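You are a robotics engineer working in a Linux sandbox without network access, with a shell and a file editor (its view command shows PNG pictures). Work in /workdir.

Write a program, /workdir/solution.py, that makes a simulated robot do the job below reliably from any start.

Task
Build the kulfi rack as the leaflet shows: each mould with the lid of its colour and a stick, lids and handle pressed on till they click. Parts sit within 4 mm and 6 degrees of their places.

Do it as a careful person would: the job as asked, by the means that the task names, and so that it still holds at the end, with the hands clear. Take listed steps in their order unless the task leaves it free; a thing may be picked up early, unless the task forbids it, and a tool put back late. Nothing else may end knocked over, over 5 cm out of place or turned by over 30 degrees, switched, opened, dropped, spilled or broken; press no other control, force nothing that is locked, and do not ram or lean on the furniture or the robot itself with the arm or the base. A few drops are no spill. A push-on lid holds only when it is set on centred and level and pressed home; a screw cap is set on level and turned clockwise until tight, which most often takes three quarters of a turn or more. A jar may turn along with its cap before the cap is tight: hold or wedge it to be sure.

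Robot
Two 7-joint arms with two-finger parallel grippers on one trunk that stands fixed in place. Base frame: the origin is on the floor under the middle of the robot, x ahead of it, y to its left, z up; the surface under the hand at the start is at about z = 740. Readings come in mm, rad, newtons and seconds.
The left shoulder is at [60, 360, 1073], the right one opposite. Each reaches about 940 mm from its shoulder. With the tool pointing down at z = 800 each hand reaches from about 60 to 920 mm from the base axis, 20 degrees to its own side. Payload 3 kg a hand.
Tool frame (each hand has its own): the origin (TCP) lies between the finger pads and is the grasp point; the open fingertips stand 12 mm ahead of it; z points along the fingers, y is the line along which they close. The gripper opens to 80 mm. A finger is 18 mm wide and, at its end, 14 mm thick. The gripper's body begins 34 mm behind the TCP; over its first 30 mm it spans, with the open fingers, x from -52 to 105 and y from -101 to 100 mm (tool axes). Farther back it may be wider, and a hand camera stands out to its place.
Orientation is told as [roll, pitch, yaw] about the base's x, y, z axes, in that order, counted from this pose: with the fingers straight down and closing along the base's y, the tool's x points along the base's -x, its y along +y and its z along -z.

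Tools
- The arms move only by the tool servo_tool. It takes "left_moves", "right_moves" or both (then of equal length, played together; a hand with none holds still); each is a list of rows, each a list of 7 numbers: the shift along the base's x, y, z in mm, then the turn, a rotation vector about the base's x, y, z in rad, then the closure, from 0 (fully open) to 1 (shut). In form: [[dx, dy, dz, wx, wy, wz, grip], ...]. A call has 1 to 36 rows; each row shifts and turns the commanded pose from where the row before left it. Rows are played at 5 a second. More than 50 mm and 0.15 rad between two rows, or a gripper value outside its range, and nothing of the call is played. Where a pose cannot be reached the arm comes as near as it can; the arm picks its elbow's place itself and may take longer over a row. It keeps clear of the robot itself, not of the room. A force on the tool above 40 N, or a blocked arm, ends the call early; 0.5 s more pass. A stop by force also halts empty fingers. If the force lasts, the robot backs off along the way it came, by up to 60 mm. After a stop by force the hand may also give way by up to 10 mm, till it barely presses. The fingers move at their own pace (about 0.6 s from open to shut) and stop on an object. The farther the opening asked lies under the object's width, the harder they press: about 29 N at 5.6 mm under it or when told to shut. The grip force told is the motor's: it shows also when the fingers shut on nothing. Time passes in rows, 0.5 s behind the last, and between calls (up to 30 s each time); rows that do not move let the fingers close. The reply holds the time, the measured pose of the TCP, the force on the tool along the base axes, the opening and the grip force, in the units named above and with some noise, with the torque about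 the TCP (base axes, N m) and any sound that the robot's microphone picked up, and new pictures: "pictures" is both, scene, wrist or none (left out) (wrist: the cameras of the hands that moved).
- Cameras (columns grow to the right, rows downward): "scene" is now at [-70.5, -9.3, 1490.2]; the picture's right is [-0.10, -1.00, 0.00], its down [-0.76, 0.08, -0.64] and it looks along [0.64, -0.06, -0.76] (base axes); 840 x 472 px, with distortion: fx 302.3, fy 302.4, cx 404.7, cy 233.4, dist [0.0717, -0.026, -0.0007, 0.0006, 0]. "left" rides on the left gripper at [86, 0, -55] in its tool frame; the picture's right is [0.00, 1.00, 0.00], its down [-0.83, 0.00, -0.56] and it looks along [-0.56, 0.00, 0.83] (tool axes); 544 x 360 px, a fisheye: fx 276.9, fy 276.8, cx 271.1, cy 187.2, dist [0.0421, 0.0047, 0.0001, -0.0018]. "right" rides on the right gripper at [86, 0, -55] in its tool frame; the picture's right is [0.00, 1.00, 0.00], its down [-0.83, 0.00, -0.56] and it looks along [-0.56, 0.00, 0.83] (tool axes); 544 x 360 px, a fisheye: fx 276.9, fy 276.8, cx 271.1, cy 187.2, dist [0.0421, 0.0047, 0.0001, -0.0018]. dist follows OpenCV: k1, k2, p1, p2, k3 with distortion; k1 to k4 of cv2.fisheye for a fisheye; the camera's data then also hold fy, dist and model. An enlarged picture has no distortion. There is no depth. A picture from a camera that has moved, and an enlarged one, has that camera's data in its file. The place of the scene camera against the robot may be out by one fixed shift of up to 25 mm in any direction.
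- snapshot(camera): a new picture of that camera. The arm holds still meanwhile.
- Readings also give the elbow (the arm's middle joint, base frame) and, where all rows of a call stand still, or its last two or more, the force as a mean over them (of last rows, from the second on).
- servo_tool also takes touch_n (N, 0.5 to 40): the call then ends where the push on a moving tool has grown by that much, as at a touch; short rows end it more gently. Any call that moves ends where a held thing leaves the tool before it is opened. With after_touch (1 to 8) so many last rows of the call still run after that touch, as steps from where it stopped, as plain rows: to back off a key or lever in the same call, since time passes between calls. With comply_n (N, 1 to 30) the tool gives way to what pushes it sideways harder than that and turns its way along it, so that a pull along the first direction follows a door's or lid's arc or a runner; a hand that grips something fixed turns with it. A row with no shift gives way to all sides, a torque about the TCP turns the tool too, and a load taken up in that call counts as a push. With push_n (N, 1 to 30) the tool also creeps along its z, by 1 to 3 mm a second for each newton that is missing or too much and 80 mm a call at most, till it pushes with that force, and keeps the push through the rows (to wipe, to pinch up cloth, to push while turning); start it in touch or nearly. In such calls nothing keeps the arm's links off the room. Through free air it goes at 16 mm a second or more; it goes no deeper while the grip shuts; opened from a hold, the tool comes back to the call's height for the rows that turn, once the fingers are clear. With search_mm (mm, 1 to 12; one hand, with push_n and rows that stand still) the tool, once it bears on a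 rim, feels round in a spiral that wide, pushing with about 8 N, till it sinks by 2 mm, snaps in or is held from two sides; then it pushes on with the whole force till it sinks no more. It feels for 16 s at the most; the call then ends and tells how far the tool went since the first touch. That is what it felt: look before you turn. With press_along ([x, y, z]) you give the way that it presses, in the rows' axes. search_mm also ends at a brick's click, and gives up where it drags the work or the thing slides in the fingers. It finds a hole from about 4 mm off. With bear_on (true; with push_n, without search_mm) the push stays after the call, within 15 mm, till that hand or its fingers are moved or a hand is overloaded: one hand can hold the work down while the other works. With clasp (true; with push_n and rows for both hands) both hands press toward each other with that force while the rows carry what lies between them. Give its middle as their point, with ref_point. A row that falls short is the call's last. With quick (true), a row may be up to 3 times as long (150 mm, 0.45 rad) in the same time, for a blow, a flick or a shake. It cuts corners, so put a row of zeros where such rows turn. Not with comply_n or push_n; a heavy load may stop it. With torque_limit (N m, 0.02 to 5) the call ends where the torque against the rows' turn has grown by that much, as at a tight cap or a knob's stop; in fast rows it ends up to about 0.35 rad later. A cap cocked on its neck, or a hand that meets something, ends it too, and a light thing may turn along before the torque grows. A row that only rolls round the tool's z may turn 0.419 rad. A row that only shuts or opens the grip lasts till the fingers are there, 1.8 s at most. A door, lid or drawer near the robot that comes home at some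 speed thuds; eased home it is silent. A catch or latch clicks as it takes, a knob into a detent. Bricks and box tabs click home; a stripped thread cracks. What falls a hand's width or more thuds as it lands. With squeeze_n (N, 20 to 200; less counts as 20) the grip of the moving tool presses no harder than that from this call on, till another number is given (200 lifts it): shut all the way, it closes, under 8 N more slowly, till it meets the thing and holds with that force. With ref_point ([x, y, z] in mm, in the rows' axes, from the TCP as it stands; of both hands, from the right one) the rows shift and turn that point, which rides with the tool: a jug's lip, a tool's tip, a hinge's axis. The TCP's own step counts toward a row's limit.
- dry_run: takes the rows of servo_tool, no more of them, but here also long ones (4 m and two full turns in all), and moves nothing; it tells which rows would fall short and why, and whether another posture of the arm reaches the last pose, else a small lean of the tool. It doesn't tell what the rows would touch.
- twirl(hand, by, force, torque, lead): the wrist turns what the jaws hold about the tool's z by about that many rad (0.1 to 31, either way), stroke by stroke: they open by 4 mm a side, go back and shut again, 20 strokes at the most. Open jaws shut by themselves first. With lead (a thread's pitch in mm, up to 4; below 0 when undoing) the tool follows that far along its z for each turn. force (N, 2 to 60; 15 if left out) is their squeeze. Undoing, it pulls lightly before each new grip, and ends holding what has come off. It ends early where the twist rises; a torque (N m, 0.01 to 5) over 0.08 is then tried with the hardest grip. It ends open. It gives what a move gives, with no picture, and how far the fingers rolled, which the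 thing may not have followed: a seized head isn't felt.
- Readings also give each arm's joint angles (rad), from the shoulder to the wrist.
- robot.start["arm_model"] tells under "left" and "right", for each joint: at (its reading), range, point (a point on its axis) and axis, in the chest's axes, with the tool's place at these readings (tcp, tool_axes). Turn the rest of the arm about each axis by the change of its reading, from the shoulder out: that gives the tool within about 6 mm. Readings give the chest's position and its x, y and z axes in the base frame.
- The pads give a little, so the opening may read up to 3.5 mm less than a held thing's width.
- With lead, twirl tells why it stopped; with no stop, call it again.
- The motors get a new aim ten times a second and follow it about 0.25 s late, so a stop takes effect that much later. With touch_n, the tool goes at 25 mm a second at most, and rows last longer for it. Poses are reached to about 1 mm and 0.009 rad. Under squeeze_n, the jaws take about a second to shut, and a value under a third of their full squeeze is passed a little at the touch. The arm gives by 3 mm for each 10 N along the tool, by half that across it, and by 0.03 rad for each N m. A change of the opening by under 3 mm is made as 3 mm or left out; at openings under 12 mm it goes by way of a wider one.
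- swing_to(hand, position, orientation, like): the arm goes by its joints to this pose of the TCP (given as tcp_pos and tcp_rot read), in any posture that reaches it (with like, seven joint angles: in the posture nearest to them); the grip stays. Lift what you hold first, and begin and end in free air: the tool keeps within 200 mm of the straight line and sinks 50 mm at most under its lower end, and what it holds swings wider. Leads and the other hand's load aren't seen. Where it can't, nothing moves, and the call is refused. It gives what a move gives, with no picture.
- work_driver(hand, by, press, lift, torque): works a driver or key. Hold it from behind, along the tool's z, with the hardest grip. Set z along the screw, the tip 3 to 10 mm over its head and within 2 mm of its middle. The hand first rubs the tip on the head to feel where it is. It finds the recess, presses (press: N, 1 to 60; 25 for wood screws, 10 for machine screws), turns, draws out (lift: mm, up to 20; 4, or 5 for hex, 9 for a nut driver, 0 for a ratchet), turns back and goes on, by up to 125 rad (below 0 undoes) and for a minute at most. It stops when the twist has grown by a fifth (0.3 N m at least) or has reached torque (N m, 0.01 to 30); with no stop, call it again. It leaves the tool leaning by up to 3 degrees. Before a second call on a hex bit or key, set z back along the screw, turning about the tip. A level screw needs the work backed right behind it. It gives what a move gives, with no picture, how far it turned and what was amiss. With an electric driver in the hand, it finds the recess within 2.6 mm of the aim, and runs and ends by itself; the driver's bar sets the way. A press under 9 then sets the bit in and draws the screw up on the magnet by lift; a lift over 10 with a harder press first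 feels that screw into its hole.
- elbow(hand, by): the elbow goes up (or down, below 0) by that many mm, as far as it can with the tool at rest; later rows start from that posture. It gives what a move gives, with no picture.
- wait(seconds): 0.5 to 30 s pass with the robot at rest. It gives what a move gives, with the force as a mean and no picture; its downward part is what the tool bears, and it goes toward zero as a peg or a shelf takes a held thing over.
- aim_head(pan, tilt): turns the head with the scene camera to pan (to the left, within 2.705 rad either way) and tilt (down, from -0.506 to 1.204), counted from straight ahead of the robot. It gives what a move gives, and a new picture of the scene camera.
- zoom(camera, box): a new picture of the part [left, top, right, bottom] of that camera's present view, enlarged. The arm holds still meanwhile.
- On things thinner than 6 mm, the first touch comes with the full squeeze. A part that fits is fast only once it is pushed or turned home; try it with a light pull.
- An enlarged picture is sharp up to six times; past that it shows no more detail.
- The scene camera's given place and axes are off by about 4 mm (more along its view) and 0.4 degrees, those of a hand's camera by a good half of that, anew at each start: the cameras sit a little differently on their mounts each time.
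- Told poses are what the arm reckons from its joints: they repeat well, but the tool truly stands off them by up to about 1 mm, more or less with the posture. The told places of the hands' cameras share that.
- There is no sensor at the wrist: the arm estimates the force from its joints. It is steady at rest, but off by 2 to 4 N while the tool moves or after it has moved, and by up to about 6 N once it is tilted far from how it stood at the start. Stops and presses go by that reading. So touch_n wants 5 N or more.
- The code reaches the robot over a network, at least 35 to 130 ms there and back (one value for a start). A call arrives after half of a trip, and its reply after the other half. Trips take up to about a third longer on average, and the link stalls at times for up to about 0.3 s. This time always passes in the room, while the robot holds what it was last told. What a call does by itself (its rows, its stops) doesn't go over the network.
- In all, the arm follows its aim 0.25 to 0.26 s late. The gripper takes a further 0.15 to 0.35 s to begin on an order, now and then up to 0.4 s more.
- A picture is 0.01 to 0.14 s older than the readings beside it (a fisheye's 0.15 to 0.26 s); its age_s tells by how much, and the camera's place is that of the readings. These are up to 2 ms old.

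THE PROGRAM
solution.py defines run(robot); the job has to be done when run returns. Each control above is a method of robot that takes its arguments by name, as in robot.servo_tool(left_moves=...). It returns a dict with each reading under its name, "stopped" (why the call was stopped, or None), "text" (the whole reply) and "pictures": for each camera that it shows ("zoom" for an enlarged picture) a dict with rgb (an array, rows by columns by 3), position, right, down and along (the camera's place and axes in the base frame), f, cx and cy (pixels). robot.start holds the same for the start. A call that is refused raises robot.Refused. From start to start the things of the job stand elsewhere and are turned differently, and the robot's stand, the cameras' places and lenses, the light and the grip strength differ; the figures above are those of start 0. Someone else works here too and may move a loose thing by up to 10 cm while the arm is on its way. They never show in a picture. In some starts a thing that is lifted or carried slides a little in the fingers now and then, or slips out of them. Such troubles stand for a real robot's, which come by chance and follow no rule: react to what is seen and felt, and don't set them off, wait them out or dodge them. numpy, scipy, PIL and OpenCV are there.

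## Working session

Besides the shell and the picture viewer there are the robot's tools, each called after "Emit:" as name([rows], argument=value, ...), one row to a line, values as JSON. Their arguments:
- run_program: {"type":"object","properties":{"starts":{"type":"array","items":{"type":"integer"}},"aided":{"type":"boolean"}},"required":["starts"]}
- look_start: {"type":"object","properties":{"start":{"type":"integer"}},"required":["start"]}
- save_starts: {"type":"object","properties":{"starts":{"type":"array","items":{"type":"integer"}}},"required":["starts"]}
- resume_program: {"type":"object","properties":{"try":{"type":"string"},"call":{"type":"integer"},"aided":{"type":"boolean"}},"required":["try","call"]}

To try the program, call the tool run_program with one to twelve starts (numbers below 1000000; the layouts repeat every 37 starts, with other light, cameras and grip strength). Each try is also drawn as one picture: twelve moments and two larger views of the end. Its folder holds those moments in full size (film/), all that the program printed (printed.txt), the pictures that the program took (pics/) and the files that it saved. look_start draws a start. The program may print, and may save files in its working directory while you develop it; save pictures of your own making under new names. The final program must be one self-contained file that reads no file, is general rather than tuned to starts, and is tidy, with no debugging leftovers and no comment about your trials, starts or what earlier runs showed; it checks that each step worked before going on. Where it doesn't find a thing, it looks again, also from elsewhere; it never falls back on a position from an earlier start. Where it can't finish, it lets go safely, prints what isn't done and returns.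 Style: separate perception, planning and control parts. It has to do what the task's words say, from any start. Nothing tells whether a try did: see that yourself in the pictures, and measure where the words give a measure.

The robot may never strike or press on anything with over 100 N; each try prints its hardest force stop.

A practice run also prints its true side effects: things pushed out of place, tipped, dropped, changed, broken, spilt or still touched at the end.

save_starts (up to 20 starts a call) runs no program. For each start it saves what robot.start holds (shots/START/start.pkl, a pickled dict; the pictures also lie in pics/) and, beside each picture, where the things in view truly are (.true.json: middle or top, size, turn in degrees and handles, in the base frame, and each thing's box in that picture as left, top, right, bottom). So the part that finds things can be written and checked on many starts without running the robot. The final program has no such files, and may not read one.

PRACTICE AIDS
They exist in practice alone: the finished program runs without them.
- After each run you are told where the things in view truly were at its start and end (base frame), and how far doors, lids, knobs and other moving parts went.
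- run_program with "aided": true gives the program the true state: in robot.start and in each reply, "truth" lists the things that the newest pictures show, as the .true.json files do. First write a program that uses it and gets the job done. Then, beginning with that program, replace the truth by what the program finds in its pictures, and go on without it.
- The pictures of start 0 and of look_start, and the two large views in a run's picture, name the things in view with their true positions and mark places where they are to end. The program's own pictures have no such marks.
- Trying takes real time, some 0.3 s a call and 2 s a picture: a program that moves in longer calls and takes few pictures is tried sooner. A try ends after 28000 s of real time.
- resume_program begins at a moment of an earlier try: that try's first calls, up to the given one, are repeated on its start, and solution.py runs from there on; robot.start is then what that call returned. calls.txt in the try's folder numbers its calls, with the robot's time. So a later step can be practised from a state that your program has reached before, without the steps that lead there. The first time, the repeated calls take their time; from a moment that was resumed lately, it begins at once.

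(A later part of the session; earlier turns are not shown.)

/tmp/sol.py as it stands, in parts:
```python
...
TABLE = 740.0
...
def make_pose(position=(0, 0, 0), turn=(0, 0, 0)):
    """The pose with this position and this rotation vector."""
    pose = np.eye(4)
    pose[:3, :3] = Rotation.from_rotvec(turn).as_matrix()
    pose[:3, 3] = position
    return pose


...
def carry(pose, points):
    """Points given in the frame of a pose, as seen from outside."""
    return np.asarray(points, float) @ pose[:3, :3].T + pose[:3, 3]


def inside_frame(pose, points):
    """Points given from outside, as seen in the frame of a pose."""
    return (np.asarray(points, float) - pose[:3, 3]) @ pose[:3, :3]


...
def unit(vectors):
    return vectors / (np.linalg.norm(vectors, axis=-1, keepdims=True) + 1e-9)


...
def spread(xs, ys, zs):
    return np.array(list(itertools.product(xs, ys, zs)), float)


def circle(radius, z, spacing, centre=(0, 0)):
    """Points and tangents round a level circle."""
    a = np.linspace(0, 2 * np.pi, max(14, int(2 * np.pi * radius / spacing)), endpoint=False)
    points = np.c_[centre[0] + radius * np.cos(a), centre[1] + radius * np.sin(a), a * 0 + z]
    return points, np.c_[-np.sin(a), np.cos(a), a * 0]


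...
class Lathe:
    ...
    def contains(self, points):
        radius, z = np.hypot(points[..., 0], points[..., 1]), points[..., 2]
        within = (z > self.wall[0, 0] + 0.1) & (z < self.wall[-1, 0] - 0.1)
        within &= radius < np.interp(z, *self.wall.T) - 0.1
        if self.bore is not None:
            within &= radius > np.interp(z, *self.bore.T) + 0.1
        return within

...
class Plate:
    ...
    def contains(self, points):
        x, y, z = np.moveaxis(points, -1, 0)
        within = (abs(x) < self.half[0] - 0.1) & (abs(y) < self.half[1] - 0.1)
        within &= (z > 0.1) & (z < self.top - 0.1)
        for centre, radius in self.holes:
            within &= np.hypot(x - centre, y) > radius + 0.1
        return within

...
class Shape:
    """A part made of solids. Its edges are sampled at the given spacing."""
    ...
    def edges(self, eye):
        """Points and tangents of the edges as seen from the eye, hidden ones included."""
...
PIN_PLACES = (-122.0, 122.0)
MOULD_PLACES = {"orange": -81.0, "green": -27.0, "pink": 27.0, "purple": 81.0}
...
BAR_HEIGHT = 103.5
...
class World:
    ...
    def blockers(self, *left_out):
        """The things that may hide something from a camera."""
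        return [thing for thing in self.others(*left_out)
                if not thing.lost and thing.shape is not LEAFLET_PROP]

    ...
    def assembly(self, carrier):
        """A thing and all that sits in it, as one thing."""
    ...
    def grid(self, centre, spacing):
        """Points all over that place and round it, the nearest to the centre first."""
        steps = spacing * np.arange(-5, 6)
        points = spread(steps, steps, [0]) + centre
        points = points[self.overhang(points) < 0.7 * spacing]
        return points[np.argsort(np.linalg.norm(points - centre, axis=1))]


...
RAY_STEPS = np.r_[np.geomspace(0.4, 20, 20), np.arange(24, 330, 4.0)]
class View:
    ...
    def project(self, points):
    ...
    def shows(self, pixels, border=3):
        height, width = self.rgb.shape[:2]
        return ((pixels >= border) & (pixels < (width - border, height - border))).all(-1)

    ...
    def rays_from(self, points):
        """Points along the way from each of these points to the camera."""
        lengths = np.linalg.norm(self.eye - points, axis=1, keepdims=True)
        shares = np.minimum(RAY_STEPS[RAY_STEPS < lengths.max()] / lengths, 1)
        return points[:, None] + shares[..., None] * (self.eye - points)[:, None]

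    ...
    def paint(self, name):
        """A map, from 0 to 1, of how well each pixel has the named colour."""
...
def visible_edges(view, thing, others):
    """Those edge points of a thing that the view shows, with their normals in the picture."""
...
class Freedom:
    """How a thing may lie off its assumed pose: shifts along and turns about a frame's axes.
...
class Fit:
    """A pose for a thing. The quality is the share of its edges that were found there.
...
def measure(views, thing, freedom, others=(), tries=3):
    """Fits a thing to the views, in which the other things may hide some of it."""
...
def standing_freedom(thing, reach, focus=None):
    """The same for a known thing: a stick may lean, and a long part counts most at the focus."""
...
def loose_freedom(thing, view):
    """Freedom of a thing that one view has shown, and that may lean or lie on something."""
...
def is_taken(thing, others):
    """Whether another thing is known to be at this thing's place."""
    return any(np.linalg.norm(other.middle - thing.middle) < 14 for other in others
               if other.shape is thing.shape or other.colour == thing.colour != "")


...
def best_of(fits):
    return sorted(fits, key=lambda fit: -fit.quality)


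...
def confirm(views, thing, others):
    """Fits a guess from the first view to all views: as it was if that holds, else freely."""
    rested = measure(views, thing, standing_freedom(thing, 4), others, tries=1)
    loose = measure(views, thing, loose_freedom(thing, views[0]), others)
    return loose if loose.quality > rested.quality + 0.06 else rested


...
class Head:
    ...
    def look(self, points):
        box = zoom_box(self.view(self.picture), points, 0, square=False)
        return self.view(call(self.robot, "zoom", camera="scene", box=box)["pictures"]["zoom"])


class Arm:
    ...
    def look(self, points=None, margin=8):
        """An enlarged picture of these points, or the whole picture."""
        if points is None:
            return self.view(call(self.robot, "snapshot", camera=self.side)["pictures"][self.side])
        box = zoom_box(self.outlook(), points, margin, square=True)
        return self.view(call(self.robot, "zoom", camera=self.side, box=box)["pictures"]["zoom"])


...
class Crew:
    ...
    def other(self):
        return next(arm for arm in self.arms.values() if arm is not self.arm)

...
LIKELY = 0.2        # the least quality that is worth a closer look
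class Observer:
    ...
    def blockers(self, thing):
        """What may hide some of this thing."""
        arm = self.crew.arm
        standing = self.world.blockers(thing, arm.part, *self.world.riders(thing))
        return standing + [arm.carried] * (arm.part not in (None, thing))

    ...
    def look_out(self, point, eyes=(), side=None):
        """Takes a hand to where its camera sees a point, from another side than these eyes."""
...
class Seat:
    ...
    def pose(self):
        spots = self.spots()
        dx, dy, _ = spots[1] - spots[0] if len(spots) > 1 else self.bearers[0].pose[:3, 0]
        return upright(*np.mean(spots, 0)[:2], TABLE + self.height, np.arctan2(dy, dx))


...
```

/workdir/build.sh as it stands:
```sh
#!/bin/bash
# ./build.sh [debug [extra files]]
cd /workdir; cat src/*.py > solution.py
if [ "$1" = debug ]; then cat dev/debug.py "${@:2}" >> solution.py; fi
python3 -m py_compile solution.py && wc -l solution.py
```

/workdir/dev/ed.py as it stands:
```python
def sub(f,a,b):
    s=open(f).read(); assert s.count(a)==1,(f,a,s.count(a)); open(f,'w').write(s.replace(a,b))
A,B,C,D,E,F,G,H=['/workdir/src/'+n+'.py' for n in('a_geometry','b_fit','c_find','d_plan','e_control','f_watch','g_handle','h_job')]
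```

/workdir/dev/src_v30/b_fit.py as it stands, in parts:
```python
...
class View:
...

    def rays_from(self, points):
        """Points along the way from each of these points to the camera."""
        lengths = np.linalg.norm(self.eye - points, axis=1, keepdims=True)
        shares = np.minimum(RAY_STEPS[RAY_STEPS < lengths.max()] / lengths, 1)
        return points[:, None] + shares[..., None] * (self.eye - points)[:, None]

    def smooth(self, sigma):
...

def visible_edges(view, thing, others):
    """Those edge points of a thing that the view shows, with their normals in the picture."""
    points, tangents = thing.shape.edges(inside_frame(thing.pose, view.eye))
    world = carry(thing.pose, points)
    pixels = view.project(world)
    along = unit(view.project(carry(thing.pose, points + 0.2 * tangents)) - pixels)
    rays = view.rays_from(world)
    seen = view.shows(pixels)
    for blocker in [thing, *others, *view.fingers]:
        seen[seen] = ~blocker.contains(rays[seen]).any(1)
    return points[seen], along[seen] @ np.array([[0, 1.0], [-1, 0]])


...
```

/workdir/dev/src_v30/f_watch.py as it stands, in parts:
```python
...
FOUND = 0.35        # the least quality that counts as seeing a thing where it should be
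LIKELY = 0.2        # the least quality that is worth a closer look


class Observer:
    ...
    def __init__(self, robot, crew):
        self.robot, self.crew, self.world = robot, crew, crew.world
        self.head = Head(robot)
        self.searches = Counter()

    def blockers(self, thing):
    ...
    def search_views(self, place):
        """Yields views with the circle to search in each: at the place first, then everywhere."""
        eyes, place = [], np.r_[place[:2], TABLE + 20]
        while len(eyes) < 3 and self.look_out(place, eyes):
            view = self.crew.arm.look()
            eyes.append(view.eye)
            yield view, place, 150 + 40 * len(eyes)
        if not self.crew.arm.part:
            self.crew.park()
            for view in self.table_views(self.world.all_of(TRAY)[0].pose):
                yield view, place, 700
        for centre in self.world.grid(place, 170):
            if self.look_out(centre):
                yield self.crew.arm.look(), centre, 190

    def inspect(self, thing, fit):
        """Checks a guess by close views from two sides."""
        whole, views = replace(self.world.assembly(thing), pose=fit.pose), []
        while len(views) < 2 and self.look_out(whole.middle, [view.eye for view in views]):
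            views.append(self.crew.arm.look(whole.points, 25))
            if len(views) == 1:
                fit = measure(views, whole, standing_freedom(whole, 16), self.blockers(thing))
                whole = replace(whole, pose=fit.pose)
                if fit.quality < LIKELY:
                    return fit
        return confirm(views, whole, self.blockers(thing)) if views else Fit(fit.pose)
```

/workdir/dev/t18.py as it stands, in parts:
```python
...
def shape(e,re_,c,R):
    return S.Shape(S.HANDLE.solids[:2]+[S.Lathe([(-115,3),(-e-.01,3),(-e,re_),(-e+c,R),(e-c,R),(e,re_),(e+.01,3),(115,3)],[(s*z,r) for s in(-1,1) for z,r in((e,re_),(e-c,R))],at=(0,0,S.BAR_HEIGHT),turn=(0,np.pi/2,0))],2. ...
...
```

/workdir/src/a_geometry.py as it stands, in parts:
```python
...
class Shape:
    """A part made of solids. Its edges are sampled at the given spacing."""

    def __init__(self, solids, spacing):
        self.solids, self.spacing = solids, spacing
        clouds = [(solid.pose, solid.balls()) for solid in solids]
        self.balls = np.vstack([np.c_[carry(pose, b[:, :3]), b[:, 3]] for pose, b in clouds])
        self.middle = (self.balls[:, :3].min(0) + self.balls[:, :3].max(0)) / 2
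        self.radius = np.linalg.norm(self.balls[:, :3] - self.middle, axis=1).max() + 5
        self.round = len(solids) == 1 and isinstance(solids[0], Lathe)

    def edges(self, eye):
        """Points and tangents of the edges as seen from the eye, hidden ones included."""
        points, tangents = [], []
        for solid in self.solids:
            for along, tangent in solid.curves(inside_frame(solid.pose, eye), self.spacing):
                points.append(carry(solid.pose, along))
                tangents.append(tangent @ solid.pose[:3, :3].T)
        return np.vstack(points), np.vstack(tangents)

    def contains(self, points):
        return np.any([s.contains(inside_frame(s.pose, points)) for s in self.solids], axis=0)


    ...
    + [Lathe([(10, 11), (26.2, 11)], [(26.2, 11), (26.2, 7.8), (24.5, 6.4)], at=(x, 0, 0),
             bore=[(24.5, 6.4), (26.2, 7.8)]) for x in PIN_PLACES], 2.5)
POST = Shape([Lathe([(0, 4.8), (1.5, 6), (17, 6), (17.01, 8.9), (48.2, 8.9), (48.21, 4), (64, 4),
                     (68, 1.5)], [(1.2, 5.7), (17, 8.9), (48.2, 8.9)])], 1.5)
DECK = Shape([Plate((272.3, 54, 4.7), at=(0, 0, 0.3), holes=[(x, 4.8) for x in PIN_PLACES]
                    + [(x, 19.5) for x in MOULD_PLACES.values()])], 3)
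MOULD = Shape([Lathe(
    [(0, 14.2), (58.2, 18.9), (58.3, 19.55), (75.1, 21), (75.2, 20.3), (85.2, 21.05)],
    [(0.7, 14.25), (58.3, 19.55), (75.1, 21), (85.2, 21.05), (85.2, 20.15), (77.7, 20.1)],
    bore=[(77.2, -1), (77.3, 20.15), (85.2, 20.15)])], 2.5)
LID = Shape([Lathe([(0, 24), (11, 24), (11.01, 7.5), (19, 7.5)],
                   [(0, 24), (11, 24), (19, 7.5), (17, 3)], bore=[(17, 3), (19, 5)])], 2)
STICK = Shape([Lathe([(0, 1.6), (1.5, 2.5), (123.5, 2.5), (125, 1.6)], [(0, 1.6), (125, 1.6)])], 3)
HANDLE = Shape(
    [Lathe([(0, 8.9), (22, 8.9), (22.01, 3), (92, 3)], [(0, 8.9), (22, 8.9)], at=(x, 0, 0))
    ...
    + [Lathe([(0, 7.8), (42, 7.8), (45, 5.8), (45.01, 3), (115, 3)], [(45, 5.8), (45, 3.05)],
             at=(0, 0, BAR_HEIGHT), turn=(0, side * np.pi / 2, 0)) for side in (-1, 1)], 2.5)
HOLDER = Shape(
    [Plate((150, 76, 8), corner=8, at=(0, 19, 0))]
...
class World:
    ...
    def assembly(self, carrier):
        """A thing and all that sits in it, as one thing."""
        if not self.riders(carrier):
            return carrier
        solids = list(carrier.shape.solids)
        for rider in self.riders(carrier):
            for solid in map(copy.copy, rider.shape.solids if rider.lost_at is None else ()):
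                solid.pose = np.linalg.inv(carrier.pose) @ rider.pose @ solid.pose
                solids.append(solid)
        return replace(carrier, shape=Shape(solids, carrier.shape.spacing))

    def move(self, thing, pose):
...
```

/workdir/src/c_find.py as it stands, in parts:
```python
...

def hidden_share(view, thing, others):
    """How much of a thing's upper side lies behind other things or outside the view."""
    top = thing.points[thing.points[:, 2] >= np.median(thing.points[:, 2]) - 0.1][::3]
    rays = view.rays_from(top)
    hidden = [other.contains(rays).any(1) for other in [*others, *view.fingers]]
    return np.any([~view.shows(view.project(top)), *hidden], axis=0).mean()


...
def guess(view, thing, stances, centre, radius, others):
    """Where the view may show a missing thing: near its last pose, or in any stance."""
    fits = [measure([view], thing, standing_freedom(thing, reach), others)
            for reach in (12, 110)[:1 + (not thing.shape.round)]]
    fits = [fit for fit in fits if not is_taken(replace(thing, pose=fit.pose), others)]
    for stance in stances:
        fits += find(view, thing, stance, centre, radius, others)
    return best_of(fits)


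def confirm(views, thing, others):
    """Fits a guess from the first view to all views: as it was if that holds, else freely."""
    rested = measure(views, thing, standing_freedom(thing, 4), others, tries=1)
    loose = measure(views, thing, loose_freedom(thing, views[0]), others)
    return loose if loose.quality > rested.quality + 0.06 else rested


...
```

```bash
cd /workdir/dev && cat > /tmp/e1.py <<'E'
from ed import *
sub(A,'''    """A part made of solids. Its edges are sampled at the given spacing."""

    def __init__(self, solids, spacing):
        self.solids, self.spacing = solids, spacing
''','''    """A part made of solids. Its edges are sampled at the given spacing.

    The marks are points in it that show a paint (none: the part's own colour) from any side.
    """

    def __init__(self, solids, spacing, marks=(), paint=""):
        self.solids, self.spacing, self.marks, self.paint = solids, spacing, marks, paint
''')
sub(A,'''             bore=[(24.5, 6.4), (26.2, 7.8)]) for x in PIN_PLACES], 2.5)
''','''             bore=[(24.5, 6.4), (26.2, 7.8)]) for x in PIN_PLACES], 2.5,
    spread((-100, 0, 100), (-30, 30), [6]), "pale")
''')
sub(A,'''[(1.2, 5.7), (17, 8.9), (48.2, 8.9)])], 1.5)
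''','''[(1.2, 5.7), (17, 8.9), (48.2, 8.9)])], 1.5,
             spread((-4, 4), (-4, 4), (26, 35, 44)), "black")
''')
sub(A,'''for x in MOULD_PLACES.values()])], 3)
''','''for x in MOULD_PLACES.values()])], 3,
             spread((-108, -54, 0, 54, 108), (-19, 19), [3]), "pale")
''')
sub(A,'''(85.2, 20.15)])], 2.5)
''','''(85.2, 20.15)])], 2.5, circle(15, 68, 9)[0])
''')
sub(A,'''bore=[(17, 3), (19, 5)])], 2)
''','''bore=[(17, 3), (19, 5)])], 2,
            circle(17, 5, 9)[0])
''')
sub(A,'''[(0, 1.6), (125, 1.6)])], 3)
''','''[(0, 1.6), (125, 1.6)])], 3,
              spread([0], [0], range(8, 120, 10)), "straw")
''')
sub(A,'''turn=(0, side * np.pi / 2, 0)) for side in (-1, 1)], 2.5)
''','''turn=(0, side * np.pi / 2, 0)) for side in (-1, 1)], 2.5,
    np.vstack([spread((-36, -12, 12, 36), [0], [BAR_HEIGHT]), spread(PIN_PLACES, [0], (7, 15))]),
    "red")
''')
sub(A,'''        return replace(carrier, shape=Shape(solids, carrier.shape.spacing))
''','''        shape = carrier.shape
        return replace(carrier, shape=Shape(solids, shape.spacing, shape.marks, shape.paint))
''')
sub(B,'''def visible_edges(view, thing, others):
    """Those edge points of a thing that the view shows, with their normals in the picture."""
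    points, tangents = thing.shape.edges(inside_frame(thing.pose, view.eye))
    world = carry(thing.pose, points)
    pixels = view.project(world)
    along = unit(view.project(carry(thing.pose, points + 0.2 * tangents)) - pixels)
    rays = view.rays_from(world)
    seen = view.shows(pixels)
    for blocker in [thing, *others, *view.fingers]:
        seen[seen] = ~blocker.contains(rays[seen]).any(1)
    return''','''def visible_edges(view, thing, others):
    """Those edge points of a thing that the view shows, with their normals in the picture."""
    points, tangents = thing.shape.edges(inside_frame(thing.pose, view.eye))
    world = carry(thing.pose, points)
    along = unit(view.project(carry(thing.pose, points + 0.2 * tangents)) - view.project(world))
    seen = view.sees(world, [thing, *others])
    return''')
sub(B,'''    def rays_from(self, points):
        """Points along the way from each of these points to the camera."""
        lengths = np.linalg.norm(self.eye - points, axis=1, keepdims=True)
        shares = np.minimum(RAY_STEPS[RAY_STEPS < lengths.max()] / lengths, 1)
        return points[:, None] + shares[..., None] * (self.eye - points)[:, None]
''','''    def sees(self, points, blockers):
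        """Which points are in the picture, and hidden neither by these things nor by fingers."""
        lengths = np.linalg.norm(self.eye - points, axis=1, keepdims=True)
        shares = np.minimum(RAY_STEPS[RAY_STEPS < lengths.max()] / lengths, 1)
        rays = points[:, None] + shares[..., None] * (self.eye - points)[:, None]
        seen = self.shows(self.project(points))
        for blocker in [*blockers, *self.fingers]:
            seen[seen] = ~blocker.contains(rays[seen]).any(1)
        return seen
''')
sub(C,'''    rays = view.rays_from(top)
    hidden = [other.contains(rays).any(1) for other in [*others, *view.fingers]]
    return np.any([~view.shows(view.project(top)), *hidden], axis=0).mean()
''','''    return 1 - view.sees(top, others).mean()


def vetted(fit, views, thing, others):
    """The fit, counting for less if the thing's colour lacks there or it is sunk in the table."""
    there, shares = replace(thing, pose=fit.pose), []
    if there.points[:, 2].min() < TABLE - 5:
        return Fit(fit.pose)
    if not len(thing.shape.marks):
        return fit
    marks = carry(fit.pose, thing.shape.marks)
    for view in views:
        columns, rows = np.rint(view.project(marks[view.sees(marks, others)])).astype(int).T
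        shares += list(view.paint(thing.shape.paint or thing.colour)[rows, columns])
    return replace(fit, quality=fit.quality * min(np.mean(shares or 0) / 0.3, 1))
''')
sub(C,'''def hidden_share(view, thing, others):''','''def leaning_freedom(thing):
    """Freedom of a round part that may stand aslant."""
    return Freedom(make_pose(thing.middle), (14, 14, 0, 0.45, 0.45, 0), (15, 15, 3, 0.4, 0.4, 1e-3))


def hidden_share(view, thing, others):''')
sub(C,'''    fits = [fit for fit in fits if not is_taken(replace(thing, pose=fit.pose), others)]
''','''    fits = [vetted(fit, [view], thing, others) for fit in fits
            if not is_taken(replace(thing, pose=fit.pose), others)]
''')
sub(C,'''    rested = measure(views, thing, standing_freedom(thing, 4), others, tries=1)
    loose = measure(views, thing, loose_freedom(thing, views[0]), others)
    return loose if loose.quality > rested.quality + 0.06 else rested
''','''    freedoms = [standing_freedom(thing, 4), loose_freedom(thing, views[0])]
    if thing.shape.round and abs(thing.pose[2, 2]) > 0.7:
        freedoms.append(leaning_freedom(thing))
    rested, *freer = [vetted(measure(views, thing, freedom, others), views, thing, others)
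                      for freedom in freedoms]
    freest = best_of(freer)[0]
    return freest if freest.quality > rested.quality + 0.06 else rested
''')
sub(F,'''                fit = measure(views, whole, standing_freedom(whole, 16), self.blockers(thing))
                whole = replace(whole, pose=fit.pose)
                if fit.quality < LIKELY:
                    return fit
        return confirm(views, whole, self.blockers(thing)) if views else Fit(fit.pose)
''','''                fit = measure(views, whole, standing_freedom(whole, 16), others)
                whole = replace(whole, pose=fit.pose)
                if vetted(fit, views, whole, others).quality < LIKELY:
                    return Fit(fit.pose)
        return confirm(views, whole, others) if views else Fit(fit.pose)
''')
sub(F,'''        whole, views = replace(self.world.assembly(thing), pose=fit.pose), []
''','''        whole = replace(self.world.assembly(thing), pose=fit.pose)
        views, others = [], self.blockers(thing)
''')
sub(F,'''LIKELY = 0.2        # the least quality that is worth a closer look
''','''LIKELY = 0.2        # the least quality that is worth a closer look
SWEEPS = 4          # how often, in all, the whole table may be gone over with a hand's camera
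''')
sub(F,'''        self.searches = Counter()
''','''        self.searches, self.sweeps = Counter(), 0
''')
sub(F,'''        for centre in self.world.grid(place, 170):
            if self.look_out(centre):
                yield self.crew.arm.look(), centre, 190
''','''        if self.sweeps < SWEEPS:
            self.sweeps += 1
            for centre in filter(self.look_out, self.world.grid(place, 170)):
                yield self.crew.arm.look(), centre, 190
''')
E
python3 /tmp/e1.py 2>&1 || PYTHONPATH=. python3 /tmp/e1.py; grep -n rays_from ../src/*.py; cd .. && ./build.sh debug
```

```text
Traceback (most recent call last):
  File "/tmp/e1.py", line 1, in <module>
    from ed import *
ModuleNotFoundError: No module named 'ed'
2781 solution.py
```

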